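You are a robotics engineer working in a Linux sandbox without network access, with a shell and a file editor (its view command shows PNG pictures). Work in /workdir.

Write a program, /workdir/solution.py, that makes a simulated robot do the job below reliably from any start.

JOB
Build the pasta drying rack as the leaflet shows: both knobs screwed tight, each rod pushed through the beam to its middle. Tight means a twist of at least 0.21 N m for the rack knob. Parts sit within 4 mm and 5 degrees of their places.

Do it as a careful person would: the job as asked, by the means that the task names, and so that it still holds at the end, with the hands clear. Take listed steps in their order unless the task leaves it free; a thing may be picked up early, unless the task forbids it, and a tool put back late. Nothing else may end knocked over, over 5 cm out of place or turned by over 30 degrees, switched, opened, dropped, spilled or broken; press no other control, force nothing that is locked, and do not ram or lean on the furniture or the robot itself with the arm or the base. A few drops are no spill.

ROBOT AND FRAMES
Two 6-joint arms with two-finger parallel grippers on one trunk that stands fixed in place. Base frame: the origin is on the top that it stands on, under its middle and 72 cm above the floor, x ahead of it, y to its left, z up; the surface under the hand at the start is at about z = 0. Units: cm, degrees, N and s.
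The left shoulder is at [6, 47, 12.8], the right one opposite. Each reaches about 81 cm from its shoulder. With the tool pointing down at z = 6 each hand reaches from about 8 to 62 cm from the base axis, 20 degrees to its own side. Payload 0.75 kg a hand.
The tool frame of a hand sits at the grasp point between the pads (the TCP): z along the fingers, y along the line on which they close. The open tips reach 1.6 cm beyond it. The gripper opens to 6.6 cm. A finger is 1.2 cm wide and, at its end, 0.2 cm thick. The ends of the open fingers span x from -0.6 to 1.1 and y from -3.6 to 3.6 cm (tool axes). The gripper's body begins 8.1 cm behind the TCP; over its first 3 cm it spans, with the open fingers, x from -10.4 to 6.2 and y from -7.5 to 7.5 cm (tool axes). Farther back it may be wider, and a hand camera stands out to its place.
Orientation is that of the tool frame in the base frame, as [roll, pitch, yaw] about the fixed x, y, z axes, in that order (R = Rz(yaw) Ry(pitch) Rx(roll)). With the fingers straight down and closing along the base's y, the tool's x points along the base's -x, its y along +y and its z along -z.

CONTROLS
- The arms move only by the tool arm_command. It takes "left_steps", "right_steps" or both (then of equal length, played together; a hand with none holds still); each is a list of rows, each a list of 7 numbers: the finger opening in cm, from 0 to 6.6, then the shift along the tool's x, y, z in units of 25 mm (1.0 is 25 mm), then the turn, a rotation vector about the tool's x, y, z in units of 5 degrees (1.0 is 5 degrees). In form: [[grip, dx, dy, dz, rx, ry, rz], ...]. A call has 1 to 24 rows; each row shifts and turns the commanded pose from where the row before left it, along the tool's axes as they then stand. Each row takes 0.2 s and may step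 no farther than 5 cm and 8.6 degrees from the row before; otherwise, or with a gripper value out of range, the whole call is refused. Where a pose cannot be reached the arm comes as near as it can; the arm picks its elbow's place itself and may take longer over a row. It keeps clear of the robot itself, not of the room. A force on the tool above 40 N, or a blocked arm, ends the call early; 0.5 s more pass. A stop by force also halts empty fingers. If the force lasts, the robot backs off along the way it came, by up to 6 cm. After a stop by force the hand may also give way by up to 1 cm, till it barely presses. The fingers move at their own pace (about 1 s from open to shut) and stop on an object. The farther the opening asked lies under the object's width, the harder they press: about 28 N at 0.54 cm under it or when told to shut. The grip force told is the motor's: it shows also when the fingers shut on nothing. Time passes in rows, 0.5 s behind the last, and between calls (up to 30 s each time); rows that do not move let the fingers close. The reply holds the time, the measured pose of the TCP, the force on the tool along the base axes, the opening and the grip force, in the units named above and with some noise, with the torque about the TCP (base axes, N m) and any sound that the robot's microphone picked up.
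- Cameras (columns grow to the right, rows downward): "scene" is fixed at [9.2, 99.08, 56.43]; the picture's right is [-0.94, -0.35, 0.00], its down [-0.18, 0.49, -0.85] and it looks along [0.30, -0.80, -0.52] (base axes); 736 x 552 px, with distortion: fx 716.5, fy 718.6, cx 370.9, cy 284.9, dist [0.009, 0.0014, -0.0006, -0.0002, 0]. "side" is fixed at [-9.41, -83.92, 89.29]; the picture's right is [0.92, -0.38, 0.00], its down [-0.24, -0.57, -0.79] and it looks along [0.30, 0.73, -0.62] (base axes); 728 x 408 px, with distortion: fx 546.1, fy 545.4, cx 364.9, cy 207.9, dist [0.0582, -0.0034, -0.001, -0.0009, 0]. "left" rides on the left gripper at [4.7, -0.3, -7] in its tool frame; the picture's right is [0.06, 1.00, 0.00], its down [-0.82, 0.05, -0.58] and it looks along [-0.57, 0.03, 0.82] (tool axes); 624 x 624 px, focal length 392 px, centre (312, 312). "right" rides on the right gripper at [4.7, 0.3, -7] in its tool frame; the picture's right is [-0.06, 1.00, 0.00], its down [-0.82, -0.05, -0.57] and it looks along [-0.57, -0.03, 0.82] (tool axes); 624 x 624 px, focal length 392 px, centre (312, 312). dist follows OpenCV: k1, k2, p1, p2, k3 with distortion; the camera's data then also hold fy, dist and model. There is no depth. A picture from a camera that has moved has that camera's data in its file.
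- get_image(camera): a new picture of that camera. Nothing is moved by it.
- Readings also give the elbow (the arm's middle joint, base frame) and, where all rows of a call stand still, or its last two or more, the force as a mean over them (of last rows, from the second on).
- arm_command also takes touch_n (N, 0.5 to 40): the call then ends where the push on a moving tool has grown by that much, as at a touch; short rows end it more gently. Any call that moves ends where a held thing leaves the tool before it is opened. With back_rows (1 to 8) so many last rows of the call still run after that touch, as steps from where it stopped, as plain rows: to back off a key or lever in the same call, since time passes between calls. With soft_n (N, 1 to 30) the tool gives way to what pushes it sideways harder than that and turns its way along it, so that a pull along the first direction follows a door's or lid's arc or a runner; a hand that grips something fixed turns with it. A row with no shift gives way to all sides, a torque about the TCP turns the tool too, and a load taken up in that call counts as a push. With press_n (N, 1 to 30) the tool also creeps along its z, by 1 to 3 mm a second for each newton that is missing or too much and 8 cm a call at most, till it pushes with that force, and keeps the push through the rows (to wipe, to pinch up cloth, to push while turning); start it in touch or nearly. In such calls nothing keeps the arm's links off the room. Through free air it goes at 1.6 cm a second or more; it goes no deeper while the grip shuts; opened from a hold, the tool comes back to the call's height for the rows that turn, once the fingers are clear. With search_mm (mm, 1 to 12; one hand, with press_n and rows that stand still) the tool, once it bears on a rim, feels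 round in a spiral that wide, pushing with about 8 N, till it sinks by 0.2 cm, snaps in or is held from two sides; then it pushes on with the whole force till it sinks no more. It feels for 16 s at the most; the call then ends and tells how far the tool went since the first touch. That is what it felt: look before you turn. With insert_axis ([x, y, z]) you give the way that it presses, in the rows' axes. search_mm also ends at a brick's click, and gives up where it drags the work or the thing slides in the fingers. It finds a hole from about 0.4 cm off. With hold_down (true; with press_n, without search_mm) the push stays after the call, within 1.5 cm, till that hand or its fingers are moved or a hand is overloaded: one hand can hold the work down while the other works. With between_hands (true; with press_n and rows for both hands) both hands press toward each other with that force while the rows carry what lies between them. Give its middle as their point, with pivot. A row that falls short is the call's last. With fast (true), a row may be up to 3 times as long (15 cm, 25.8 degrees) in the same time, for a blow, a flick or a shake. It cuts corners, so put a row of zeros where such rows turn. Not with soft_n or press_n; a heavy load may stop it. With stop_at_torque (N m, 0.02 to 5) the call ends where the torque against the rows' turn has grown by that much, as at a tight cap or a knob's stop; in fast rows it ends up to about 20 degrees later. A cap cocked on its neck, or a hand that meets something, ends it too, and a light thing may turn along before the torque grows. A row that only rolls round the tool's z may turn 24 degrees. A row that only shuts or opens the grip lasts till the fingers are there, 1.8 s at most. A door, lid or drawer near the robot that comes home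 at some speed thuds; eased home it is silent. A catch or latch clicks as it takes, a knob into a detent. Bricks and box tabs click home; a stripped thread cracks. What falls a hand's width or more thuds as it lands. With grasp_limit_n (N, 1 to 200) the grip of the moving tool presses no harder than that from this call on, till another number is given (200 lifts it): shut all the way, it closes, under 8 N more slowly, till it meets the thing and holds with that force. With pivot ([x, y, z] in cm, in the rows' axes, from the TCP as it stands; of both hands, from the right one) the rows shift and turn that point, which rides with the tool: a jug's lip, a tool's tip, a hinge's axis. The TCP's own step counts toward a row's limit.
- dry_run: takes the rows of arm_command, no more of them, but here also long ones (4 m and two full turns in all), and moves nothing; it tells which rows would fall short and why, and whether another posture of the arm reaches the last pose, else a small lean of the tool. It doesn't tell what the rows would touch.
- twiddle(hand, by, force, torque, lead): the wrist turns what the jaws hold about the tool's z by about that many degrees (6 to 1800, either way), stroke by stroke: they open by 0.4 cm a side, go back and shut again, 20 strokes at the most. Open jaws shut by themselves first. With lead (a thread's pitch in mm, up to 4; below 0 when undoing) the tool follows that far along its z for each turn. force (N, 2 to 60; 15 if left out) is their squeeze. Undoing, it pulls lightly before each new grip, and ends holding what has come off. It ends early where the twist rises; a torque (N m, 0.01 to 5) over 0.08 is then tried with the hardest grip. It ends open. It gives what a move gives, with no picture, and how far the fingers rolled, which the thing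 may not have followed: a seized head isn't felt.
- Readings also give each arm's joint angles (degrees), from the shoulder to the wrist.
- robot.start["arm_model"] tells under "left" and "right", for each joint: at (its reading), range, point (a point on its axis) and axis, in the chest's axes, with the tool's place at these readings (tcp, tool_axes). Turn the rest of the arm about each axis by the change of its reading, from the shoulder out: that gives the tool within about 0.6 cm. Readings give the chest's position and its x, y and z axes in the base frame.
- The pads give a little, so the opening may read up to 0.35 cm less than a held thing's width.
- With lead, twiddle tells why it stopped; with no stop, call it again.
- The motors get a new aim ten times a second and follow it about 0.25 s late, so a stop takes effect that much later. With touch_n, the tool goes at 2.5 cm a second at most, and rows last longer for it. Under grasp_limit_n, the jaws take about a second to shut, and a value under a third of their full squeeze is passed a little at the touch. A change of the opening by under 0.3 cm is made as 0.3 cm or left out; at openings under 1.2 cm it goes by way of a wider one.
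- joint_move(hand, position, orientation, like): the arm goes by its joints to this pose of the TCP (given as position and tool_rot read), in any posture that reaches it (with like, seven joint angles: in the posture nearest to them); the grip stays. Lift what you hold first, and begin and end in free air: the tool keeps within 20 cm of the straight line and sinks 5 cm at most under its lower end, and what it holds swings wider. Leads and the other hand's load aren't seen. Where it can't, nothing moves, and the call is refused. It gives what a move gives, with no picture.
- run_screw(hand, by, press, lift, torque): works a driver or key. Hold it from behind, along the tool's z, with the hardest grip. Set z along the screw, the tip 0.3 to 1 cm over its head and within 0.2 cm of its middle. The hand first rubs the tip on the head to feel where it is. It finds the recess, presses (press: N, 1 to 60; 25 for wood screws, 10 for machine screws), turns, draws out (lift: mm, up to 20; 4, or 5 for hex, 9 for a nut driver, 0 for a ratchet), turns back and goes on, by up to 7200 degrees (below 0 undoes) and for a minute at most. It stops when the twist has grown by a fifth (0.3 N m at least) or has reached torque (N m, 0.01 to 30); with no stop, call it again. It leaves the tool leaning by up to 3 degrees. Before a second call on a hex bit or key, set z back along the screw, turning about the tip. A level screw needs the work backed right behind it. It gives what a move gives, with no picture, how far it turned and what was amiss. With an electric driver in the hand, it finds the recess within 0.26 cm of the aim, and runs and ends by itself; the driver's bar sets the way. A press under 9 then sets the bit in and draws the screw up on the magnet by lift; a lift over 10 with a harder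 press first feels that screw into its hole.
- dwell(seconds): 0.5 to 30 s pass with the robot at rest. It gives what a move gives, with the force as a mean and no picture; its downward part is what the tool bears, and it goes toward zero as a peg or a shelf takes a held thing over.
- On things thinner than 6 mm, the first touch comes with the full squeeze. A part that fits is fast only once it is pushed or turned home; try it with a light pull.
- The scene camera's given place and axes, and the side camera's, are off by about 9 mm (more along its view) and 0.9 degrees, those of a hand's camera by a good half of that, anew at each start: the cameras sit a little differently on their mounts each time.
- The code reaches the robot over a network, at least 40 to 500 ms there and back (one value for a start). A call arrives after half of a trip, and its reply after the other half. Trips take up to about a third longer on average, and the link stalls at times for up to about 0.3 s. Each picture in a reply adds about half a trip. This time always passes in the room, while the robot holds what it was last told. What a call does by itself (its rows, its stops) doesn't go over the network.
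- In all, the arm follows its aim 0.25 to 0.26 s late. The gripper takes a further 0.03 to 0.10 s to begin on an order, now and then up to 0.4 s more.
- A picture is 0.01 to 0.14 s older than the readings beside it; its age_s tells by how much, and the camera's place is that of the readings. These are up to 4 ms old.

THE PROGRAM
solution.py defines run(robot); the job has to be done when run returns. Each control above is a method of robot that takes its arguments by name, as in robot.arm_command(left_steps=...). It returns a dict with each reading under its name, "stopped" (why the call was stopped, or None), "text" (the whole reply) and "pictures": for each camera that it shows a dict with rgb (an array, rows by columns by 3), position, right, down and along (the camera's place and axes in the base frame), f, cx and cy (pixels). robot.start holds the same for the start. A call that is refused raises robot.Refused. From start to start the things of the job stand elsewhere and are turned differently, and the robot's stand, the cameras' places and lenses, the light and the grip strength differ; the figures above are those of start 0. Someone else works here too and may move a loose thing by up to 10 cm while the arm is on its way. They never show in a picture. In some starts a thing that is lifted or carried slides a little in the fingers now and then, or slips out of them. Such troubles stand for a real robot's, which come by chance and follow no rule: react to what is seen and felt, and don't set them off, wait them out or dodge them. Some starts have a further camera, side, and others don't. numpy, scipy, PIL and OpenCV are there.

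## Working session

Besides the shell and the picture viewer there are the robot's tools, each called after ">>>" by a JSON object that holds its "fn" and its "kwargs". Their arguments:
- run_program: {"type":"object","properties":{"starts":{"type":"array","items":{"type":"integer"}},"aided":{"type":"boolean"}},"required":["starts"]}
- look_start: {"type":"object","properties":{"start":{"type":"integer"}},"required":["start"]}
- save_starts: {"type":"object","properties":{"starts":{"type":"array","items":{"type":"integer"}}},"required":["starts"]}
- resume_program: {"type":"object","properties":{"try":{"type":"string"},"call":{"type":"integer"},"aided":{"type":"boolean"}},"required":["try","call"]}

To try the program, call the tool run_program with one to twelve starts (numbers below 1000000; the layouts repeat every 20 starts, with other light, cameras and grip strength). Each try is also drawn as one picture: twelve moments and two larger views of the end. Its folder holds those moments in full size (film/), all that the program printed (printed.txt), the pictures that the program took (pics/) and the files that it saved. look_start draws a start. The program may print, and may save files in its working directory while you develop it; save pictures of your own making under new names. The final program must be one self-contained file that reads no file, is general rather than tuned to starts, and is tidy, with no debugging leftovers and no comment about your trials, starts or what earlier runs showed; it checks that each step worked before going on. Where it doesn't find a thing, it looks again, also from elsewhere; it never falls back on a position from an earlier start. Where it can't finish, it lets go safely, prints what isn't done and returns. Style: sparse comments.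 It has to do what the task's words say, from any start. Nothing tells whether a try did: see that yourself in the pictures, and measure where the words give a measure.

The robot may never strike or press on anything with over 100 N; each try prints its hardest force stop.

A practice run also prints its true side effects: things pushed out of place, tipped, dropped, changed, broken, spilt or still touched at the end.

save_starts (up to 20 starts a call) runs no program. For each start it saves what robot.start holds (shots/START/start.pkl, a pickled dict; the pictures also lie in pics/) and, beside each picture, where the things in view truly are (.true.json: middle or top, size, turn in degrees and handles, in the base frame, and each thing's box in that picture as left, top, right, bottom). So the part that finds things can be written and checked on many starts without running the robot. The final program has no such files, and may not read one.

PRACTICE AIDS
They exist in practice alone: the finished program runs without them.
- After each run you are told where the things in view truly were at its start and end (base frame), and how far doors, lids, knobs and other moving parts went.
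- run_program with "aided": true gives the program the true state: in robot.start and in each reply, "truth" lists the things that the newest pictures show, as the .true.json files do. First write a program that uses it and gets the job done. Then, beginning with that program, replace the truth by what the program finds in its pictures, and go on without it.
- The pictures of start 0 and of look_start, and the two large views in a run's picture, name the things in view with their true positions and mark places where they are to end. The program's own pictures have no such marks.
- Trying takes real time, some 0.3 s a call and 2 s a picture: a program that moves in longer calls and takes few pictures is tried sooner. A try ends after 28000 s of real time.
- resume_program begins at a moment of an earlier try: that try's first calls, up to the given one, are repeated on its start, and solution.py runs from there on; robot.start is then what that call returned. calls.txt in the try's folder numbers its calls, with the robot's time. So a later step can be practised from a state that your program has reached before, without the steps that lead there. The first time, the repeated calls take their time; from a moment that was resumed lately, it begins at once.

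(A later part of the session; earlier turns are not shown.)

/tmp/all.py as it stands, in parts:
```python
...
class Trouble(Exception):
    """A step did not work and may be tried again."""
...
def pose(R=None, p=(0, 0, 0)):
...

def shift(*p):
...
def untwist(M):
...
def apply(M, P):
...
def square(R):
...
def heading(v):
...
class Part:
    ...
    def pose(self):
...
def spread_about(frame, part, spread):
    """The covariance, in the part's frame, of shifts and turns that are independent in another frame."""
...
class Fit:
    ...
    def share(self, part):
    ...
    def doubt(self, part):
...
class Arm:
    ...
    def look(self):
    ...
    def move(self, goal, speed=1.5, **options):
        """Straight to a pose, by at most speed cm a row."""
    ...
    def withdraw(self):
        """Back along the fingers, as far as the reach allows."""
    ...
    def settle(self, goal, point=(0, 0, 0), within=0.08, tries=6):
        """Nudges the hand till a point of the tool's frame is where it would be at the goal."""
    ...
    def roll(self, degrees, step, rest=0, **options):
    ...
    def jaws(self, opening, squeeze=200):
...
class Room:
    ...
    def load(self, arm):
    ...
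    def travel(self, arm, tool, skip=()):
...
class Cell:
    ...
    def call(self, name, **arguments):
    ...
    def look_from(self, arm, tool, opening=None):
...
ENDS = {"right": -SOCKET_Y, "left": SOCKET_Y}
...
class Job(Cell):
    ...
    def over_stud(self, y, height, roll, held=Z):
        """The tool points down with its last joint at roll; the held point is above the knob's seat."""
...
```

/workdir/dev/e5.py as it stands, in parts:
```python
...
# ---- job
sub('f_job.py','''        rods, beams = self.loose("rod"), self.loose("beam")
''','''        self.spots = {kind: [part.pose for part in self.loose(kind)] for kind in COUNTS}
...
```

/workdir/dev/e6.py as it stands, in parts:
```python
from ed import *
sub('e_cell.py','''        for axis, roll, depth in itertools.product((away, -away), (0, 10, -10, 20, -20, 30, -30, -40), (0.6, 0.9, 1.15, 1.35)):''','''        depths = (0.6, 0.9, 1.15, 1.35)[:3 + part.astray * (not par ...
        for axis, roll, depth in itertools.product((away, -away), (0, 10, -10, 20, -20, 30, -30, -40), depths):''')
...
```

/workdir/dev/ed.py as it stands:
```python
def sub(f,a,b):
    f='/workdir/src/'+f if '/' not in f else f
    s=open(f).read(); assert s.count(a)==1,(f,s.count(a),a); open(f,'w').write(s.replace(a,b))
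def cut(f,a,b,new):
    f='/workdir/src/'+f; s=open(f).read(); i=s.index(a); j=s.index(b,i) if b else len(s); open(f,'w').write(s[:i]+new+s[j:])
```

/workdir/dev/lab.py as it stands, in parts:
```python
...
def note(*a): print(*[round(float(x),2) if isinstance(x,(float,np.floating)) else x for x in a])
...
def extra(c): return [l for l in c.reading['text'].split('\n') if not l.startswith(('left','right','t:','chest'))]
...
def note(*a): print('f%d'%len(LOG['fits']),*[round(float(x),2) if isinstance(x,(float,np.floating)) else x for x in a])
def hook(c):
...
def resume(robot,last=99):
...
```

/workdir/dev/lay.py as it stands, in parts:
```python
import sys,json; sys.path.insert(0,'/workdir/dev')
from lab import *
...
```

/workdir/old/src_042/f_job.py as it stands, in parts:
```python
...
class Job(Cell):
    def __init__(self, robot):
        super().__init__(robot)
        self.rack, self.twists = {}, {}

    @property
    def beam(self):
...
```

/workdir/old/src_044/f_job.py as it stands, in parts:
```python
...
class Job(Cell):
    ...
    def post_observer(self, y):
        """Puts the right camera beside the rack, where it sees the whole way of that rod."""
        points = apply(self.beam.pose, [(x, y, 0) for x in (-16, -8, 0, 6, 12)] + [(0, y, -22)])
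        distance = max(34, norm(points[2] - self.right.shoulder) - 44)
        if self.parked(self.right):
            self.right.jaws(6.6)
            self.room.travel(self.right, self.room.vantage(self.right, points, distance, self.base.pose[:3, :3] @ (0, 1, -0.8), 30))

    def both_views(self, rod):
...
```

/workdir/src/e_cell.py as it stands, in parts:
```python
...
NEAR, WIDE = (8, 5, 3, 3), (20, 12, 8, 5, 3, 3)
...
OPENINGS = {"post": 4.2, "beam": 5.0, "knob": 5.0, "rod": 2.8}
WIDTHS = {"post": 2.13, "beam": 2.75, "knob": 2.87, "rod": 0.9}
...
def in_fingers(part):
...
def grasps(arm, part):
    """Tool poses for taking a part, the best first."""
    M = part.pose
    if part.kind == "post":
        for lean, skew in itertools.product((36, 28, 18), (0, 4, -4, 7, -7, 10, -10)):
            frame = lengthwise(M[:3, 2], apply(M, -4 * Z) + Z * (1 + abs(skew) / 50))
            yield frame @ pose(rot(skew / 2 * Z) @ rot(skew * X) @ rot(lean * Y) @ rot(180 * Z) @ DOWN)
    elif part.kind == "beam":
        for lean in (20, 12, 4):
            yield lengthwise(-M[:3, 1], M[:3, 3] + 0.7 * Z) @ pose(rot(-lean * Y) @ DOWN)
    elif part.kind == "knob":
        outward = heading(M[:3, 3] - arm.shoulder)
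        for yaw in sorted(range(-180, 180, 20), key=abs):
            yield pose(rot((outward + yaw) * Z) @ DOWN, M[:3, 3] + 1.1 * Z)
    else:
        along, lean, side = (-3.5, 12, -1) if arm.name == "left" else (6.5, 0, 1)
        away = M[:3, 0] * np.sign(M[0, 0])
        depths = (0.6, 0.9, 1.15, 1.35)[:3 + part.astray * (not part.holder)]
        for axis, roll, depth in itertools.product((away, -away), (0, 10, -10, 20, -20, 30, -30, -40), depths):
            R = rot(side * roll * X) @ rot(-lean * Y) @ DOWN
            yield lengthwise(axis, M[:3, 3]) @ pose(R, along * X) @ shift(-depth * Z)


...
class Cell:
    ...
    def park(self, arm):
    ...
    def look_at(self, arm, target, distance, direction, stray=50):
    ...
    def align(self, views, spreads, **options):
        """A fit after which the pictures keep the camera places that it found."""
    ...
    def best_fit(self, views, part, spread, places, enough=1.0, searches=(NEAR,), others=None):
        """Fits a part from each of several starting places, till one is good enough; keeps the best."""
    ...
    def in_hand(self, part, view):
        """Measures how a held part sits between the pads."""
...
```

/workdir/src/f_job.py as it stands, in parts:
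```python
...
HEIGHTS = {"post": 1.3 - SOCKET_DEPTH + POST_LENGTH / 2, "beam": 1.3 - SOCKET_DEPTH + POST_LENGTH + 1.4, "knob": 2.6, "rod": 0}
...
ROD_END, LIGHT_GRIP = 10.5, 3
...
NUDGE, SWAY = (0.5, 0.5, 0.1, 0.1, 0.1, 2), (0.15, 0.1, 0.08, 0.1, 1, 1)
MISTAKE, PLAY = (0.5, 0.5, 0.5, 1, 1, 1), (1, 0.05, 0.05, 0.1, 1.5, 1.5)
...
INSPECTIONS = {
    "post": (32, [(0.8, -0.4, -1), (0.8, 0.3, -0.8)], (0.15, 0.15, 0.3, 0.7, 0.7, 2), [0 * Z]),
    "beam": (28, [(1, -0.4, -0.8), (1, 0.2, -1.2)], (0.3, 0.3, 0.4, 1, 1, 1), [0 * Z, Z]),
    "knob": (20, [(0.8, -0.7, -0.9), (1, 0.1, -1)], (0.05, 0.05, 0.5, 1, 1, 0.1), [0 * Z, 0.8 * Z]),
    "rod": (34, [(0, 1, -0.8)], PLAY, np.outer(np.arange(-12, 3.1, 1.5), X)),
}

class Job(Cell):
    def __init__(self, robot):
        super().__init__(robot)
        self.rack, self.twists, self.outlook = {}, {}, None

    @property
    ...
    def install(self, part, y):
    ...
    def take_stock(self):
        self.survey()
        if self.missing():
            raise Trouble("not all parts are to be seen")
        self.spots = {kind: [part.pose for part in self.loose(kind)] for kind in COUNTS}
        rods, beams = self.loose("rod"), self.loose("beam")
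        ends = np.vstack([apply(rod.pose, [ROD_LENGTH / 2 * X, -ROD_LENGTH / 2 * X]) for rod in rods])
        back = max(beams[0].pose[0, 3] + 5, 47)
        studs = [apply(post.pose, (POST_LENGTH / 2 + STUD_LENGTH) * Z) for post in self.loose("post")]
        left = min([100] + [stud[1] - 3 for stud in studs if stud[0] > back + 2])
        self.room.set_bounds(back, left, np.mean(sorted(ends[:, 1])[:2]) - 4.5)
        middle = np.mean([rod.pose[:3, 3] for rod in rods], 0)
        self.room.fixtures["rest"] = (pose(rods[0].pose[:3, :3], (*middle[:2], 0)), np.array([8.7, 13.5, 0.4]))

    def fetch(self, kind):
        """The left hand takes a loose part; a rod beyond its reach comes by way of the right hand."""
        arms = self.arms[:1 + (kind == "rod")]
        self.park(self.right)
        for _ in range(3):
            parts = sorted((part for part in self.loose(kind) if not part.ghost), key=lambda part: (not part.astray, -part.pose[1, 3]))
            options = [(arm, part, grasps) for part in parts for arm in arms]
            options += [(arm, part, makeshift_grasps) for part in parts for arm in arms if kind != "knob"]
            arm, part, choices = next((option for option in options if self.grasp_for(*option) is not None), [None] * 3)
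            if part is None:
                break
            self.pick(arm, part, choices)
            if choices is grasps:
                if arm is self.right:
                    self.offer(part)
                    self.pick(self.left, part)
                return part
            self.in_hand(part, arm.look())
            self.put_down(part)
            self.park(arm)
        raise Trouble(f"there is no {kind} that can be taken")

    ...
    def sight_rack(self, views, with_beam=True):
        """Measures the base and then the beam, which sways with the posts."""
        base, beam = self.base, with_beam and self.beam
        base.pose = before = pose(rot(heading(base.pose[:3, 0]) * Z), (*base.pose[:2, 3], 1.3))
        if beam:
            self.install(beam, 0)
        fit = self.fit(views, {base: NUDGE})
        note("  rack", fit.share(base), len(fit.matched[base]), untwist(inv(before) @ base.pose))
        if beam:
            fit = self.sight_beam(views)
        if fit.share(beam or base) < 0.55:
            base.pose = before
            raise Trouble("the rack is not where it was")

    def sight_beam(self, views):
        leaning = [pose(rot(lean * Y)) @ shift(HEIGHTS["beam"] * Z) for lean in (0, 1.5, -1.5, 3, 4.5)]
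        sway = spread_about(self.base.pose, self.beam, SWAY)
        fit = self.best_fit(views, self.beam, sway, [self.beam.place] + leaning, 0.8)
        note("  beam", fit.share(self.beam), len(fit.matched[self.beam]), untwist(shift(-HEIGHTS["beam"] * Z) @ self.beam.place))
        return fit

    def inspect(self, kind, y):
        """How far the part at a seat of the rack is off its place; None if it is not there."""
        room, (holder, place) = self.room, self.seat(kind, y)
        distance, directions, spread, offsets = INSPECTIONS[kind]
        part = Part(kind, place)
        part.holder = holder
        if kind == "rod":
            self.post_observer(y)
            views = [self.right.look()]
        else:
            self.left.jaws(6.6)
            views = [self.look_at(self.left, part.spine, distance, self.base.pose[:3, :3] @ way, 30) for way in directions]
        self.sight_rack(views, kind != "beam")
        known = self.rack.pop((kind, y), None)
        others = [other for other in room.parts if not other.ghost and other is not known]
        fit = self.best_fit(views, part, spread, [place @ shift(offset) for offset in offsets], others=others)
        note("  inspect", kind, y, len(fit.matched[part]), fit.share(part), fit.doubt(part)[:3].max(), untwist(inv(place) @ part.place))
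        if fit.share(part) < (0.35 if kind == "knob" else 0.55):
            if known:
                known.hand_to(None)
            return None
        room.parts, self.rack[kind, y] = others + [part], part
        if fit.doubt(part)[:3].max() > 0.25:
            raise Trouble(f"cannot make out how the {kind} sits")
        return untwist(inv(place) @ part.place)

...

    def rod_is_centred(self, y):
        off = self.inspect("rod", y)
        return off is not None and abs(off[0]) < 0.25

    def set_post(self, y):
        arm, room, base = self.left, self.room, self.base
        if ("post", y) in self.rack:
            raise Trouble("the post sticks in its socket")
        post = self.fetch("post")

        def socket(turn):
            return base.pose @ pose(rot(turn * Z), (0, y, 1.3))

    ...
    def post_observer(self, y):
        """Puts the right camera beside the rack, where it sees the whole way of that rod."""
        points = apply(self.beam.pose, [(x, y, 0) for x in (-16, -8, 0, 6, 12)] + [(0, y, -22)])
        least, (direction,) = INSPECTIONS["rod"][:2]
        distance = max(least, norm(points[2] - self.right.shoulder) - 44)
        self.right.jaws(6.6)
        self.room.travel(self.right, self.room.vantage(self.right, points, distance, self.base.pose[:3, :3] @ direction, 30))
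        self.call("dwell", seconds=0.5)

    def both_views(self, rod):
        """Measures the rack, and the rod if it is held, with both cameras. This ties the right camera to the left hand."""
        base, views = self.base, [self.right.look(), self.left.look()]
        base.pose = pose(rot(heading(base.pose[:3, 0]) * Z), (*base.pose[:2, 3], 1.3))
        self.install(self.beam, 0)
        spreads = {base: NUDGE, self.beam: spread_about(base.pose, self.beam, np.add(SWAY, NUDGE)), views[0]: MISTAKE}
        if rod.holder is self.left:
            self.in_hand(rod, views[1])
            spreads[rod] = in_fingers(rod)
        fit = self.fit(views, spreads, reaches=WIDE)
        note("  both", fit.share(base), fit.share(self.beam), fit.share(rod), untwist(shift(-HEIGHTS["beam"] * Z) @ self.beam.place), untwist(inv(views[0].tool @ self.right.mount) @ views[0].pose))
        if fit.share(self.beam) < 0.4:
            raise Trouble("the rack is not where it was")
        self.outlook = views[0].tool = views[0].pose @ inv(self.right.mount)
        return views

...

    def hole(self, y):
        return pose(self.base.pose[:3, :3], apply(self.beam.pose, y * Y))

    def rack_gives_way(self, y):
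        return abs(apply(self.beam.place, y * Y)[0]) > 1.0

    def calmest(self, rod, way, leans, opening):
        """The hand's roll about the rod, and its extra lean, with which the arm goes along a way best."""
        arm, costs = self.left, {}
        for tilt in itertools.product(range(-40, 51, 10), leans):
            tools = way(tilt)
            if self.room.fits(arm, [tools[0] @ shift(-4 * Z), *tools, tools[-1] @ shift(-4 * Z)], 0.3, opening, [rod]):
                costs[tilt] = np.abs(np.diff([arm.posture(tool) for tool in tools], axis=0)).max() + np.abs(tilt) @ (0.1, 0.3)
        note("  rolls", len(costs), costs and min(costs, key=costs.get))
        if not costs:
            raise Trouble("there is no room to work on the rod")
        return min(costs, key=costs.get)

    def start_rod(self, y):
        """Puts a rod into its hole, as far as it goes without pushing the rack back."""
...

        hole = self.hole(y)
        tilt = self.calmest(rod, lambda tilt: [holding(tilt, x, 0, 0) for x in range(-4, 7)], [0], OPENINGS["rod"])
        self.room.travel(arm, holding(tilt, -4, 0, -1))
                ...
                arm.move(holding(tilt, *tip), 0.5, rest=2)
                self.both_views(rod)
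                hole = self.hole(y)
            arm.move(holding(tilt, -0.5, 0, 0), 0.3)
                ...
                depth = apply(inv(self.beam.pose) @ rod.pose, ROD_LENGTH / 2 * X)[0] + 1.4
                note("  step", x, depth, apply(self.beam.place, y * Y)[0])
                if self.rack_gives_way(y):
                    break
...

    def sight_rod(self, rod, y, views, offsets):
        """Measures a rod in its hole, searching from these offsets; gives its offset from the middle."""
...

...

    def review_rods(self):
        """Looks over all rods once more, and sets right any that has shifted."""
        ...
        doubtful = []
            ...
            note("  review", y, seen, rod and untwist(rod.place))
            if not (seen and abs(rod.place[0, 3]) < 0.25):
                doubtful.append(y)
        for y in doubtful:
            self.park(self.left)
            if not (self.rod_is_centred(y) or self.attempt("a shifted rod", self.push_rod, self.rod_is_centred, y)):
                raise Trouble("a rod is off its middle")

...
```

```bash
cd /workdir; cp -r src old/src_047; cat > /tmp/e1.py <<'EOF'
import sys; sys.path.insert(0,'/workdir/dev')
from ed import *
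F='f_job.py'
sub(F,'''    "rod": (34, [(0, 1, -0.8)], PLAY, np.outer(np.arange(-12, 3.1, 1.5), X)),
''','''    "rod": (30, [(0, -0.3, -1)], PLAY, np.outer(np.arange(-12, 3.1, 1.5), X)),
''')
sub(F,'''        self.rack, self.twists, self.outlook = {}, {}, None
''','''        self.rack, self.twists = {}, {}
        self.outlook, self.unpushed, self.tip_error = None, None, 0.1
''')
cut(F,'''        middle = np.mean([rod.pose[:3, 3] for rod in rods], 0)''','''    def fetch(''','''        rest = pose(square(sum(rod.pose[:3, :3] for rod in rods)), (*np.mean([rod.pose[:2, 3] for rod in rods], 0), 0))
        for side in (-1, 1):
            self.room.fixtures["rail", side] = (rest @ shift(7.95 * side * X), np.array([1.0, 13.5, 1.9]))
            self.room.fixtures["crossbar", side] = (rest @ shift(10 * side * Y), np.array([7.2, 1.1, 0.65]))

''')
sub(F,'''            fit = self.sight_beam(views)
''','''            fit = self.sight_beam(views, beam.place)
''')
cut(F,'''    def sight_beam(self, views):''','''    def inspect(''','''    def sight_beam(self, views, place):
        self.beam.place = place
        sway = spread_about(self.base.pose, self.beam, SWAY)
        fit = self.best_fit(views, self.beam, sway, [pose(rot(lean * Y)) @ place for lean in (0, 1.5, -1.5, 3, 4.5)], 0.8)
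        note("  beam", fit.share(self.beam), len(fit.matched[self.beam]), untwist(shift(-HEIGHTS["beam"] * Z) @ self.beam.place))
        return fit

''')
cut(F,'''        if kind == "rod":
            self.post_observer(y)''','''        known = self.rack.pop(''','''        self.left.jaws(6.6)
        views = [self.look_at(self.left, part.spine, distance, self.base.pose[:3, :3] @ way, 30) for way in directions]
        if kind == "rod":
            self.post_observer(y)
            views = self.both_views(*views)
        else:
            self.sight_rack(views, kind != "beam")
''')
sub(F,'''        if fit.share(part) < (0.35 if kind == "knob" else 0.55):''','''        if fit.share(part) < {"knob": 0.35, "rod": 0.65}.get(kind, 0.55):''')
cut(F,'''    def rod_is_centred(self, y):''','''    def set_post(''','''    def rod_is_centred(self, y):
        believed, off = self.rack.get(("rod", y)), self.inspect("rod", y)
        if off is None:
            return False
        if believed and abs(believed.place[0, 3]) < 0.15 and abs(off[0]) < 0.5:
            self.tip_error = np.clip(self.tip_error + 0.6 * (off[0] - believed.place[0, 3]), -0.25, 0.3)
        note("  tip error", self.tip_error)
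        return abs(off[0]) < 0.25

''')
sub(F,'''        least, (direction,) = INSPECTIONS["rod"][:2]
        distance = max(least, norm(points[2] - self.right.shoulder) - 44)
''','''        distance = max(34, norm(points[2] - self.right.shoulder) - 44)
''')
sub(F,'''self.base.pose[:3, :3] @ direction, 30))
        self.call''','''self.base.pose[:3, :3] @ (0, 1, -0.8), 30))
        self.call''')
cut(F,'''    def both_views(self, rod):''','''    def hole(self, y):''','''    def both_views(self, left_view):
        """Measures the rack, and a held rod, with both cameras. This ties the right camera to the left hand."""
        base, beam, views = self.base, self.beam, [self.right.look(), left_view]
        base.pose = pose(rot(heading(base.pose[:3, 0]) * Z), (*base.pose[:2, 3], 1.3))
        self.install(beam, 0)
        spreads = {base: NUDGE, beam: spread_about(base.pose, beam, np.add(SWAY, NUDGE)), views[0]: MISTAKE}
        for rod in self.room.load(self.left):
            self.in_hand(rod, left_view)
            spreads[rod] = in_fingers(rod)
        fit = self.align(views, spreads, reaches=WIDE)
        note("  both", fit.share(base), fit.share(beam), 0, untwist(shift(-HEIGHTS["beam"] * Z) @ beam.place), untwist(inv(self.right.tool @ self.right.mount) @ views[0].pose))
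        if fit.share(beam) < 0.4:
            raise Trouble("the rack is not where it was")
        self.outlook, self.unpushed = views[0].tool, beam.place
        return views

    def side_view(self):
        """A picture from the right camera, with the beam measured in it."""
        view = self.right.look()
        view.tool = self.outlook
        self.sight_beam([view], self.unpushed)
        return view

''')
cut(F,'''    def rack_gives_way(self, y):''','''    def calmest(''','''    def give(self, y):
        """How far the beam has been pushed back at that hole."""
        return apply(self.beam.place - self.unpushed, y * Y)[0]

''')
sub(F,'''                self.both_views(rod)
''','''                self.both_views(arm.look())
''')
sub(F,'''                note("  step", x, depth, apply(self.beam.place, y * Y)[0])
                if self.rack_gives_way(y):''','''                note("  step", x, depth, self.give(y))
                if self.give(y) > 0.8:''')
cut(F,'''    def sight_rod(''','''    def review_rods(''','''    def sight_rod(self, rod, y, views, offsets, least=0.5):
        """Measures a rod in its hole, searching from these offsets."""
        rod.place = shift(offsets[0], y, 0)
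        spread = spread_about(self.beam.pose @ shift(y * Y), rod, PLAY)
        for pitches in ((0,), (0, 1.5, -1.5, 3, -3)):
            places = [pose(rot(pitch * Y), y * Y) @ shift(offset * X) for pitch in pitches for offset in offsets]
            fit = self.best_fit(views, rod, spread, places)
            if fit.share(rod) > 0.75:
                break
        note("  rod", fit.share(rod), len(fit.matched[rod]), fit.doubt(rod)[0], untwist(shift(-y * Y) @ rod.place))
        if fit.share(rod) < least:
            raise Trouble("the rod is not in its hole")

    def slide_rod(self, rod, y):
        """Slides a rod till it is at its middle or binds. It is held lightly by its end, so that it lines up with the hole."""
        arm, hole, off = self.left, self.hole(y), rod.place[0, 3]

        def holding(tilt, off):
            return hole @ pose(rot(tilt[0] * X) @ rot((tilt[1] - 12) * Y) @ DOWN, (off - ROD_END) * X) @ shift(-0.7 * Z)

        tilt = self.calmest(rod, lambda tilt: [holding(tilt, x) for x in np.linspace(off, 0, 9)], (0, 8, 16, 24), OPENINGS["rod"])
        arm.jaws(OPENINGS["rod"])
        self.room.travel(arm, holding(tilt, off) @ shift(-4 * Z))
        self.post_observer(y)
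        self.sight_rod(rod, y, self.both_views(arm.look()), off + np.array([0, -0.8, 0.8]), 0.65)
        hole = self.hole(y)
        aim = off = rod.place[0, 3]
        grasp = shift(apply(rod.pose, -ROD_END * X) - apply(hole, (off - ROD_END) * X)) @ holding(tilt, off)
        arm.move(grasp, 0.6)
        arm.settle(grasp, within=0.1, tries=2)
        arm.jaws(0, LIGHT_GRIP)
        arm.move(holding(tilt, aim), 0.2, free=False)
        note("  light", arm.width, self.reading["left_grasp_force"])
        if abs(arm.width - WIDTHS["rod"]) > 0.35:
            raise Trouble("missed the rod")
        for _ in range(14):
            step, before = np.clip(-off, -1.2, 1.2), off
            if abs(step) < 0.12:
                break
            aim += step
            arm.move(holding(tilt, aim), 0.2, free=False, rest=1)
            self.sight_rod(rod, y, [self.side_view()], off + step * np.array([1, 0.5, 0]))
            off = rod.place[0, 3] = rod.place[0, 3] + self.tip_error
            note("  slide", aim, off, untwist(inv(holding(tilt, aim)) @ arm.tool)[:3], self.give(y))
            if abs(self.give(y)) > 0.45 or abs(before + step - off) > 0.7:
                note("  BINDS")
                arm.move(holding(tilt, aim - self.give(y)), 0.2, free=False)
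                break
        arm.jaws(OPENINGS["rod"])
        arm.withdraw()

    def push_rod(self, y):
        if ("rod", y) not in self.rack:
            self.start_rod(y)
        rod = self.rack["rod", y]
        for _ in range(4):
            self.slide_rod(rod, y)
            if abs(rod.place[0, 3]) < 0.2:
                break

''')
sub(F,'''abs(rod.place[0, 3]) < 0.25):''','''abs(rod.place[0, 3]) < 0.3):''')
sub(F,'''        for y in doubtful:
            self.park(self.left)
''','''        for y in doubtful:
''')
sub('e_cell.py','''        along, lean, side = (-3.5, 12, -1) if arm.name == "left" else (6.5, 0, 1)
''','''        spots, lean, side = ((-3.5,), 12, -1) if arm.name == "left" else ((5.7, 5.0), 0, 1)
''')
sub('e_cell.py','''        for axis, roll, depth in itertools.product((away, -away), (0, 10, -10, 20, -20, 30, -30, -40), depths):''','''        for axis, roll, along, depth in itertools.product((away, -away), (0, 10, -10, 20, -20, 30, -30, -40), spots, depths):''')
EOF
python /tmp/e1.py; cat dev/lay.py; grep -h "  both" runs/047*/printed.txt | awk '{printf "%.1f\n",$4}' | sort -n | uniq -c | tr '\n' ';'
```

```text
import sys,json; sys.path.insert(0,'/workdir/dev')
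from lab import *
from plot import grid
def things(s):
    T={}
    for f in glob.glob(f'/workdir/shots/{s}/pics/*.true.json'):
        for t in json.load(open(f))['things']: T[(t['name'],tuple(t['centre']))]=t
    return list(T.values())
class Fake:
    def __init__(s,n): s.start=pickle.load(open(f'/workdir/shots/{n}/start.pkl','rb'))
def world(s):
    c=Job(Fake(s)); T=things(s)
    b=[t for t in T if t['name']=='drying rack base'][0]
    c.base=Part('base',pose(rot(Z*((b['yaw']+180)%180-90)),b['centre']))
    from_truth(c,T,np.zeros(3)); return c,T
if __name__=='__main__':
    ims=[]
    for s in range(20):
        im=np.full((200,390,3),255,np.uint8); f=lambda p:(int((72-p[1])*3),int((62-p[0])*3))
        for t in things(s):
            R=rot(Z*t['yaw']); sz=np.array(t['size'],float)
            if t['name']=='rack post': sz=np.array([2.2,25.9,2])
            P=[np.array(t['centre'])+R@(sz/2*[a,b,0]) for a,b in((1,1),(1,-1),(-1,-1),(-1,1))]
            cv2.polylines(im,[np.array([f(p) for p in P])],1,(0,0,255) if 'knob' in t['name'] else (0,0,0),1,cv2.LINE_AA)
        c,_=world(s)
        for a in c.arms: cv2.circle(im,f(a.shoulder),12,(255,0,0)); 
        cv2.circle(im,f(c.left.shoulder),45*3,(255,150,0)); cv2.putText(im,str(s),(4,14),0,.5,(0,0,0)); cv2.rectangle(im,(0,0),(389,199),(128,128,128))
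        ims.append(im)
        if s<4: print(c.left.lengths,c.left.shoulder,c.left.crook,c.left.limits.tolist())
    grid(ims,4)
      1 0.7;     44 0.8;    246 0.9;     24 1.0;
```

```bash
cd /workdir; grep -n "checkpoint c[567]" runs/047_start50/printed.txt; cat > solution.py <<'EOF'
import sys,time; sys.path.insert(0,'/workdir/dev')
from lab import *
def run(robot):
    c,k=resume(robot); hook(c); arm=c.left
    for a in c.arms:
        if not hasattr(a,'casts'): a.casts=[np.ones(3)]
    y=ENDS['left']
    c.sight_rack([c.look_from(arm, c.over_stud(y, 4.5, -140), 4.0)])
    def regrip(height, roll):
        arm.jaws(4.0); arm.roll(roll - arm.joints[5], 20); arm.move(c.over_stud(y, height, roll), 0.3, rest=1); arm.jaws(0)
    def steps(sign=1,n=14):
        T=[];W=[]
        for i in range(n):
            arm.roll(3*sign,3,rest=2); T.append(arm.torque); W.append(arm.width)
        print('  T',np.array(T)); print('  W',np.array(W), c.reading['left_grasp_force'],'F',c.reading['left_force'])
    regrip(0,-100); print('steps h0'); steps()
    regrip(-0.35,-100); print('steps h-.35'); steps()
    regrip(0.5,-100); print('steps h+.5'); steps()
    for th in (0.2,0.24,0.28,0.32):
        out=[]
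        for step in (3,6,12):
            regrip(0,-100); q=arm.joints[5]; s=arm.roll(70,step,stop_at_torque=th); out.append((step,s,round(arm.joints[5]-q),round(arm.torque,2)))
        print('sweep',th,out)
    regrip(0,-100); print('steps h0'); steps()
    regrip(0,-50)
    r=c.call('twiddle',hand='left',by=60,force=60,torque=0.3); print(extra(c)); arm.grip=arm.width; arm.adrift=True
    arm.jaws(4.5); arm.withdraw()
    c.look_from(arm, c.over_stud(y, 4.5, -140), 4.0)
    regrip(0,-100); print('steps h0'); steps()
    regrip(0,0); print('undo'); steps(-1,16)
    arm.jaws(4.5); arm.withdraw()
EOF
```

```text
81:== checkpoint c5 call 261 t 506.0
102:== checkpoint c6 call 376 t 722.2
129:== checkpoint c7 call 550 t 1001.5
```

>>> {"fn": "resume_program", "kwargs": {"try": "047_start50", "call": 550, "aided": true}}

```text
start 50: the program ran to its end; ended at 1269 s after 187 calls; force stops 0; side effects: none; picture: runs/048_start50/film.png
truly, at the start (base frame, cm): drying rack base middle [30.2, 13.4, 1.3], turned -87.0 degrees; drilled beam middle [42.5, 15.0, 1.4], turned -99.0 degrees; rack post middle [27.0, 41.3, 1.1], turned -82.0 degrees; rack post middle [34.3, 34.4, 1.1], turned -90.0 degrees; drying rod middle [27.6, -10.4, 1.7], turned -104.0 degrees; drying rod middle [25.9, -14.1, 1.7], turned -104.0 degrees; drying rod middle [25.4, -18.1, 1.7], turned -104.0 degrees; drying rod middle [24.8, -22.1, 1.7], turned -104.0 degrees; drying rod middle [23.1, -25.8, 1.7], turned -104.0 degrees; drying rod middle [22.3, -29.7, 1.7], turned -104.0 degrees; drying rod middle [20.9, -33.5, 1.7], turned -104.0 degrees; rack knob middle [18.7, 18.0, 1.2], turned 74.0 degrees; rack knob middle [16.9, 26.0, 1.2], turned -145.0 degrees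; rod rest middle [24.3, -22.1, 1.0], turned -104.0 degrees; drying rack leaflet middle [64.9, 10.2, 11.8], turned -91.0 degrees
truly, at the end (base frame, cm): drying rack base middle [29.4, 28.8, 1.3], turned -88.0 degrees; drilled beam middle [29.9, 28.8, 23.9], turned -88.0 degrees; rack post middle [30.1, 14.8, 13.5], turned -178.0 degrees; rack post middle [29.3, 42.7, 13.5], turned -179.0 degrees; drying rod middle [27.6, -10.4, 1.7], turned -104.0 degrees; drying rod middle [25.9, -14.1, 1.7], turned -104.0 degrees; drying rod middle [25.4, -18.1, 1.7], turned -104.0 degrees; drying rod middle [24.8, -22.1, 1.7], turned -104.0 degrees; drying rod middle [23.1, -25.8, 1.7], turned -104.0 degrees; drying rod middle [22.3, -29.7, 1.7], turned -104.0 degrees; drying rod middle [20.9, -33.5, 1.7], turned -104.0 degrees; rack knob middle [29.6, 42.7, 26.5], turned -105.0 degrees; rack knob middle [30.4, 14.8, 26.5], turned -4.0 degrees; rod rest middle [24.3, -22.1, 1.0], turned -104.0 degrees; press barrel middle [32.0, -44.5, 4.8], turned -90.0 degrees; bronze pasta die middle [23.5, -44.0, 0.8], turned 0.0 degrees
from /workdir/runs/047_start50/c7.pkl
f0   anchor left True [ 0.21 -0.01  0.23 -0.42  0.31  0.28]
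f1   rack 0.87 26 [-0.    0.04 -0.08 -0.01  0.07  0.16]
f6   beam 0.8 24 [-0.08 -0.15 -0.01  0.05 -0.01 -0.6 ]
steps h0
  T [-0.11 -0.08 -0.06  0.01 -0.07 -0.15 -0.3  -0.31 -0.27 -0.2  -0.21 -0.06 -0.06 -0.14]
  W [2.9  2.89 2.87 2.83 2.82 2.82 2.83 2.83 2.86 2.89 2.89 2.85 2.82 2.79] 21.7 F [2.5, -2.2, 3.4]
steps h-.35
  T [-0.14 -0.16 -0.07 -0.01  0.03 -0.09 -0.2  -0.27 -0.25 -0.21 -0.17 -0.   -0.06 -0.09]
  W [2.89 2.89 2.89 2.85 2.83 2.82 2.82 2.83 2.83 2.86 2.87 2.85 2.82 2.79] 20.8 F [-0.1, -3.0, 5.2]
steps h+.5
  T [-0.19  0.03 -0.06 -0.11 -0.17 -0.15  0.    0.06 -0.03 -0.02 -0.05 -0.09 -0.05 -0.11]
  W [2.91 2.87 2.85 2.82 2.83 2.83 2.76 2.34 2.24 2.05 1.92 1.83 1.76 1.66] 21.1 F [-0.9, -2.1, 3.1]
STOPPED arm_command 613 stopped in row 8 (left hand): the held thing left the tool; the commanded pose i
f6   stop left True 2.5 24 [-0.05 -0.33 -0.37]
sweep 0.2 [(3, True, 21, np.float64(0.0)), (6, False, 70, np.float64(-0.01)), (12, False, 70, np.float64(0.01))]
sweep 0.24 [(3, False, 70, np.float64(-0.02)), (6, False, 70, np.float64(-0.02)), (12, False, 70, np.float64(0.02))]
sweep 0.28 [(3, False, 70, np.float64(-0.03)), (6, False, 70, np.float64(-0.01)), (12, False, 70, np.float64(0.01))]
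sweep 0.32 [(3, False, 70, np.float64(0.01)), (6, False, 70, np.float64(-0.08)), (12, False, 70, np.float64(0.01))]
steps h0
  T [-0.01 -0.04 -0.02  0.03 -0.01 -0.01  0.05 -0.02  0.02  0.01 -0.02 -0.   -0.   -0.02]
  W [0. 0. 0. 0. 0. 0. 0. 0. 0. 0. 0. 0. 0. 0.] 16.0 F [1.6, -1.3, 1.6]
STOPPED twiddle 691 the jaws are shut, and hold nothing
['fingers rolled: 0.0', 'strokes: 0', 'stopped: the jaws are shut, and hold nothing']
f6   anchor left True [-0.05 -0.04  0.4  -0.7   0.51  0.02]
steps h0
  T [-0.03 -0.01  0.02  0.01  0.01  0.01 -0.03 -0.02  0.01 -0.01  0.01  0.01  0.    0.01]
  W [0. 0. 0. 0. 0. 0. 0. 0. 0. 0. 0. 0. 0. 0.] 14.9 F [-0.2, -0.4, -1.8]
undo
  T [ 0.04  0.04 -0.01 -0.02 -0.01  0.01  0.01  0.03  0.    0.03  0.04 -0.01 -0.04  0.03  0.04 -0.01]
  W [0. 0. 0. 0. 0. 0. 0. 0. 0. 0. 0. 0. 0. 0. 0. 0.] 16.5 F [-1.9, 0.7, -2.0]
```

```bash
cd /workdir; python - <<'EOF'
import pickle
V=pickle.load(open('runs/047_start50/views.pkl','rb'))
for d in V:
    if 370<d['call']<560: print(d['call'],[(t['name'].split()[-1],t['centre']) for t in d['truth'] or [] if t['centre'][2]>20 or 'base' in t['name']])
EOF
sed -n '1,8p;50,75p' runs/048_start50/trace.txt | cut -c1-200; tail -22 runs/048_start50/trace.txt | head -6 | cut -c1-200
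```

```text
372 [('base', [29.4, 24.5, 1.3]), ('beam', [29.5, 24.5, 23.9]), ('knob', [30.1, 10.6, 26.5])]
375 [('base', [29.4, 24.5, 1.3]), ('beam', [29.5, 24.5, 23.9]), ('knob', [30.1, 10.6, 26.5])]
380 [('base', [29.4, 24.5, 1.3]), ('beam', [29.5, 24.5, 23.9]), ('knob', [30.1, 10.6, 26.5])]
384 [('base', [29.4, 24.5, 1.3]), ('beam', [29.5, 24.5, 23.9]), ('knob', [30.1, 10.6, 26.5])]
392 [('base', [29.4, 24.5, 1.3]), ('beam', [29.5, 24.5, 23.9]), ('knob', [29.1, 38.7, 30.2]), ('knob', [30.1, 10.6, 26.5])]
395 [('base', [29.4, 24.5, 1.3]), ('beam', [29.5, 24.5, 23.9]), ('knob', [28.9, 38.6, 30.1]), ('knob', [30.1, 10.6, 26.5])]
546 [('base', [29.5, 24.8, 1.3]), ('beam', [29.4, 24.8, 23.9]), ('knob', [28.8, 38.7, 26.5]), ('knob', [30.1, 10.9, 26.5])]
549 [('base', [29.5, 24.8, 1.3]), ('beam', [29.4, 24.8, 23.9]), ('knob', [28.8, 38.7, 26.5]), ('knob', [30.1, 10.9, 26.5])]
553 [('base', [29.5, 24.8, 1.3]), ('beam', [29.4, 24.8, 23.9]), ('knob', [28.8, 38.7, 26.5]), ('knob', [30.1, 10.9, 26.5])]
557 [('base', [29.5, 24.8, 1.3]), ('beam', [29.4, 24.8, 23.9]), ('knob', [28.8, 38.7, 26.5]), ('knob', [30.1, 10.9, 26.5])]
551 arm l 1 1002.8 [22.94, 38.33, 37.06] [56.1, -40.4, 0.0, 101.6, -27.9, 100.2, 68.8] F [0.0, -0.5, -1.5] w 4.0 0.0 [-0.  -0.3  0.3 -0.1  0.  -0.1]
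552 joi l 0 1003.6 [22.93, 38.31, 37.07] [56.2, -40.4, 0.0, 101.6, -27.9, 100.2, 68.9] F [-0.9, 0.1, 1.6] w 4.0 0.1 [-0.  -0.3  0.3 -0.1  0.  -0.1]
553 arm l 20 1008.2 [28.82, 39.13, 32.24] [22.7, -19.6, 0.0, 91.9, -4.6, 107.7, 140.9] F [-2.2, 0.3, -2.7] w 4.0 0.0 [0. 0. 0. 0. 0. 0.]
554 dwe l 0 1009.4 [28.83, 39.13, 32.26] [22.6, -19.5, 0.0, 91.9, -4.6, 107.8, 140.9] F [-1.4, 0.0, -1.0] w 4.0 0.0 [-0.2  0.1 -0.3  0.1  0.2  0. ]
556 arm l 2 1010.8 [28.87, 39.23, 32.28] [22.2, -19.5, 0.0, 91.8, -4.3, 107.8, 101.0] F [-1.8, -0.6, -1.2] w 4.0 0.0 [-0.2  0.1 -0.3  0.1  0.2  0. ]
557 arm l 17 1014.9 [29.1, 39.19, 27.58] [22.2, -21.3, 0.0, 102.5, -4.3, 98.6, 100.7] F [2.0, -1.8, 3.1] w 4.0 0.0 [-0.2  0.1 -0.3  0.1  0.2  0. ]
558 arm l 1 1015.9 [29.14, 39.18, 27.54] [22.2, -21.3, 0.0, 102.6, -4.3, 98.4, 100.6] F [1.9, -1.5, 2.6] w 2.9 21.2 [ 0.2  0.  -0.1 -0.2  0.1  0.2]
559 arm l 3 1017.1 [29.13, 39.23, 27.55] [22.1, -21.4, 0.0, 102.6, -4.4, 98.5, 98.5] F [0.6, -1.3, -0.4] w 2.9 20.7 [ 0.2  0.  -0.1 -0.2  0.1  0.2]
601 arm l 3 1068.5 [29.05, 38.78, 28.08] [23.0, -20.8, 0.0, 101.1, -4.2, 99.9, 80.1] F [-1.1, -2.4, 0.8] w 2.76 20.8 [ 0.1 -0.   0.1  0.  -0.   0.2]
602 arm l 3 1069.7 [29.03, 38.55, 28.21] [23.5, -20.8, 0.0, 100.9, -4.1, 99.9, 77.1] F [-1.3, -2.3, 0.9] w 2.34 21.4 [ 0.1 -0.   0.1  0.  -0.   0.2]
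603 arm l 3 1071.0 [29.03, 38.51, 28.23] [23.5, -20.8, 0.0, 100.8, -4.1, 99.8, 74.7] F [0.2, -4.0, 3.8] w 2.24 21.2 [ 0.1 -0.   0.1  0.  -0.   0.2]
604 arm l 3 1072.2 [29.03, 38.5, 28.24] [23.5, -20.8, 0.0, 100.8, -4.0, 99.8, 71.5] F [-1.2, -2.9, 0.3] w 2.05 21.5 [ 0.1 -0.   0.1  0.  -0.   0.2]
605 arm l 3 1073.4 [29.05, 38.52, 28.25] [23.4, -20.8, 0.0, 100.8, -3.9, 99.8, 68.6] F [1.0, -3.1, 4.5] w 1.92 21.1 [ 0.1 -0.   0.1  0.  -0.   0.2]
606 arm l 3 1074.6 [29.05, 38.53, 28.26] [23.4, -20.8, 0.0, 100.8, -3.9, 99.8, 65.8] F [-1.2, -3.6, 1.5] w 1.83 20.9 [ 0.1 -0.   0.1  0.  -0.   0.2]
607 arm l 3 1075.8 [29.04, 38.55, 28.26] [23.4, -20.8, 0.0, 100.8, -4.0, 99.8, 63.3] F [-1.0, -2.2, 0.7] w 1.76 21.0 [ 0.1 -0.   0.1  0.  -0.   0.2]
608 arm l 3 1077.1 [29.03, 38.56, 28.26] [23.4, -20.8, 0.0, 100.8, -4.0, 99.9, 60.2] F [-0.9, -2.1, 3.1] w 1.66 21.1 [ 0.1 -0.   0.1  0.  -0.   0.2]
609 arm l 1 1078.5 [29.18, 38.88, 28.3] [23.0, -20.9, 0.0, 100.8, -4.5, 99.8, 59.3] F [0.0, -1.0, 0.3] w 4.02 0.1 [ 0.1 -0.   0.1  0.  -0.   0.2]
610 arm l 3 1079.7 [29.21, 38.91, 28.29] [22.9, -20.9, 0.0, 100.8, -4.5, 99.7, 100.7] F [-0.2, 0.3, -0.6] w 4.02 0.0 [ 0.1 -0.   0.1  0.  -0.   0.2]
611 arm l 4 1081.2 [29.01, 39.12, 27.72] [22.5, -21.3, 0.0, 102.3, -4.4, 99.0, 100.9] F [2.8, -2.0, 2.8] w 4.02 0.1 [ 0.1 -0.   0.1  0.  -0.   0.2]
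612 arm l 1 1082.2 [29.0, 39.12, 27.69] [22.5, -21.4, 0.0, 102.4, -4.4, 98.8, 101.1] F [3.7, -2.1, 3.1] w 2.72 20.9 [ 0.  -0.1  0.1 -0.1  0.1  0.2]
613 arm l 24 1084.7 [28.9, 38.85, 27.69] [22.9, -21.5, 0.0, 102.4, -4.1, 98.9, 80.1] F [0.8, -2.6, 0.8] w 0.0 16.1 [ 0.  -0.1  0.1 -0.1  0.1  0.2]
614 arm l 1 1086.1 [28.89, 38.83, 27.68] [22.9, -21.5, 0.0, 102.4, -4.0, 98.9, 79.9] F [0.4, -0.2, 0.7] w 4.0 0.1 [ 0.  -0.1  0.1 -0.1  0.1  0.2]
615 arm l 2 1087.2 [28.89, 38.83, 27.68] [22.9, -21.5, 0.0, 102.4, -4.0, 98.9, 100.9] F [0.8, -0.5, 0.4] w 4.0 0.0 [ 0.  -0.1  0.1 -0.1  0.1  0.2]
616 arm l 3 1088.4 [29.07, 38.99, 27.97] [22.7, -21.5, 0.0, 101.9, -4.3, 98.9, 101.2] F [-0.3, -0.3, -2.0] w 4.0 0.1 [ 0.  -0.1  0.1 -0.1  0.1  0.2]
617 arm l 1 1089.6 [29.06, 38.85, 28.04] [22.8, -21.5, 0.0, 101.7, -4.0, 98.9, 101.2] F [-2.4, -1.2, -3.7] w 0.0 16.7 [-0.2 -0.2 -0.3 -0.2  0.1 -0. ]
618 arm l 12 1092.6 [29.15, 39.05, 28.07] [22.5, -21.4, 0.0, 101.7, -4.4, 98.9, 31.5] F [-0.8, -1.2, -0.4] w 0.0 16.5 [-0.2 -0.2 -0.3 -0.2  0.1 -0. ]
619 arm l 1 1094.1 [29.08, 38.8, 28.09] [23.0, -21.4, 0.0, 101.6, -4.3, 98.9, 31.4] F [-1.3, -3.4, 1.1] w 3.91 0.1 [-0.2 -0.2 -0.3 -0.2  0.1 -0. ]
620 arm l 4 1095.5 [29.18, 39.16, 28.1] [22.4, -21.4, 0.0, 101.6, -4.5, 99.1, 100.4] F [-1.2, 0.4, -1.1] w 4.0 0.2 [-0.2 -0.2 -0.3 -0.2  0.1 -0. ]
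621 arm l 3 1096.8 [29.06, 39.25, 27.82] [22.4, -21.4, 0.0, 102.2, -4.6, 99.0, 101.1] F [1.1, 0.2, 1.8] w 4.0 0.1 [-0.2 -0.2 -0.3 -0.2  0.1 -0. ]
622 arm l 1 1098.0 [29.05, 39.28, 27.78] [22.4, -21.4, 0.0, 102.2, -4.8, 99.0, 101.1] F [1.1, 0.0, 2.0] w 0.0 16.6 [-0.2 -0.3 -0.4  0.1  0.1 -0.2]
623 arm l 6 1099.8 [29.15, 39.34, 27.7] [22.0, -21.3, 0.0, 102.3, -4.6, 98.8, 31.1] F [0.5, -0.2, 1.4] w 0.0 16.4 [-0.2 -0.3 -0.4  0.1  0.1 -0.2]
624 arm l 1 1101.2 [29.01, 38.75, 27.77] [23.2, -21.3, 0.0, 102.2, -4.3, 98.7, 30.9] F [1.3, -5.7, 4.4] w 3.85 0.0 [-0.2 -0.3 -0.4  0.1  0.1 -0.2]
625 arm l 4 1102.7 [29.18, 39.26, 27.77] [22.1, -21.4, 0.0, 102.2, -4.5, 98.7, 100.4] F [0.1, -0.1, 1.0] w 4.0 0.0 [-0.2 -0.3 -0.4  0.1  0.1 -0.2]
626 arm l 2 1103.7 [29.13, 39.27, 27.6] [22.1, -21.3, 0.0, 102.4, -4.5, 98.7, 100.7] F [0.6, 0.0, 0.8] w 4.0 0.1 [-0.2 -0.3 -0.4  0.1  0.1 -0.2]
716 arm l 1 1242.8 [28.94, 39.43, 27.58] [21.9, -21.8, 0.0, 102.9, -4.4, 98.8, 58.9] F [-0.2, -0.6, -1.5] w 4.0 0.1 [ 0.1 -0.4  0.2 -0.  -0.1  0.1]
717 arm l 3 1244.1 [28.88, 39.37, 27.59] [22.1, -21.8, 0.0, 102.8, -4.4, 98.9, 1.5] F [-1.9, -0.1, -0.7] w 3.96 0.1 [ 0.1 -0.4  0.2 -0.  -0.1  0.1]
718 arm l 2 1245.1 [29.08, 39.1, 27.62] [22.4, -21.0, 0.0, 102.2, -4.4, 99.2, 1.3] F [-3.4, 1.1, -2.5] w 3.98 0.1 [ 0.1 -0.4  0.2 -0.  -0.1  0.1]
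719 arm l 1 1246.5 [29.1, 39.1, 27.64] [22.5, -21.0, 0.0, 102.1, -4.4, 99.1, 0.7] F [-1.4, 0.7, 0.3] w 0.0 16.2 [ 0.  -0.2  0.1 -0.1  0.1 -0.2]
720 arm l 3 1247.8 [29.13, 39.1, 27.66] [22.5, -20.9, 0.0, 102.1, -4.4, 99.1, 3.6] F [-3.0, 2.0, -1.4] w 0.0 16.9 [ 0.  -0.2  0.1 -0.1  0.1 -0.2]
721 arm l 3 1249.0 [29.14, 39.1, 27.67] [22.5, -20.9, 0.0, 102.0, -4.5, 99.1, 6.6] F [-0.6, 1.2, -1.2] w 0.0 16.8 [ 0.  -0.2  0.1 -0.1  0.1 -0.2]
```

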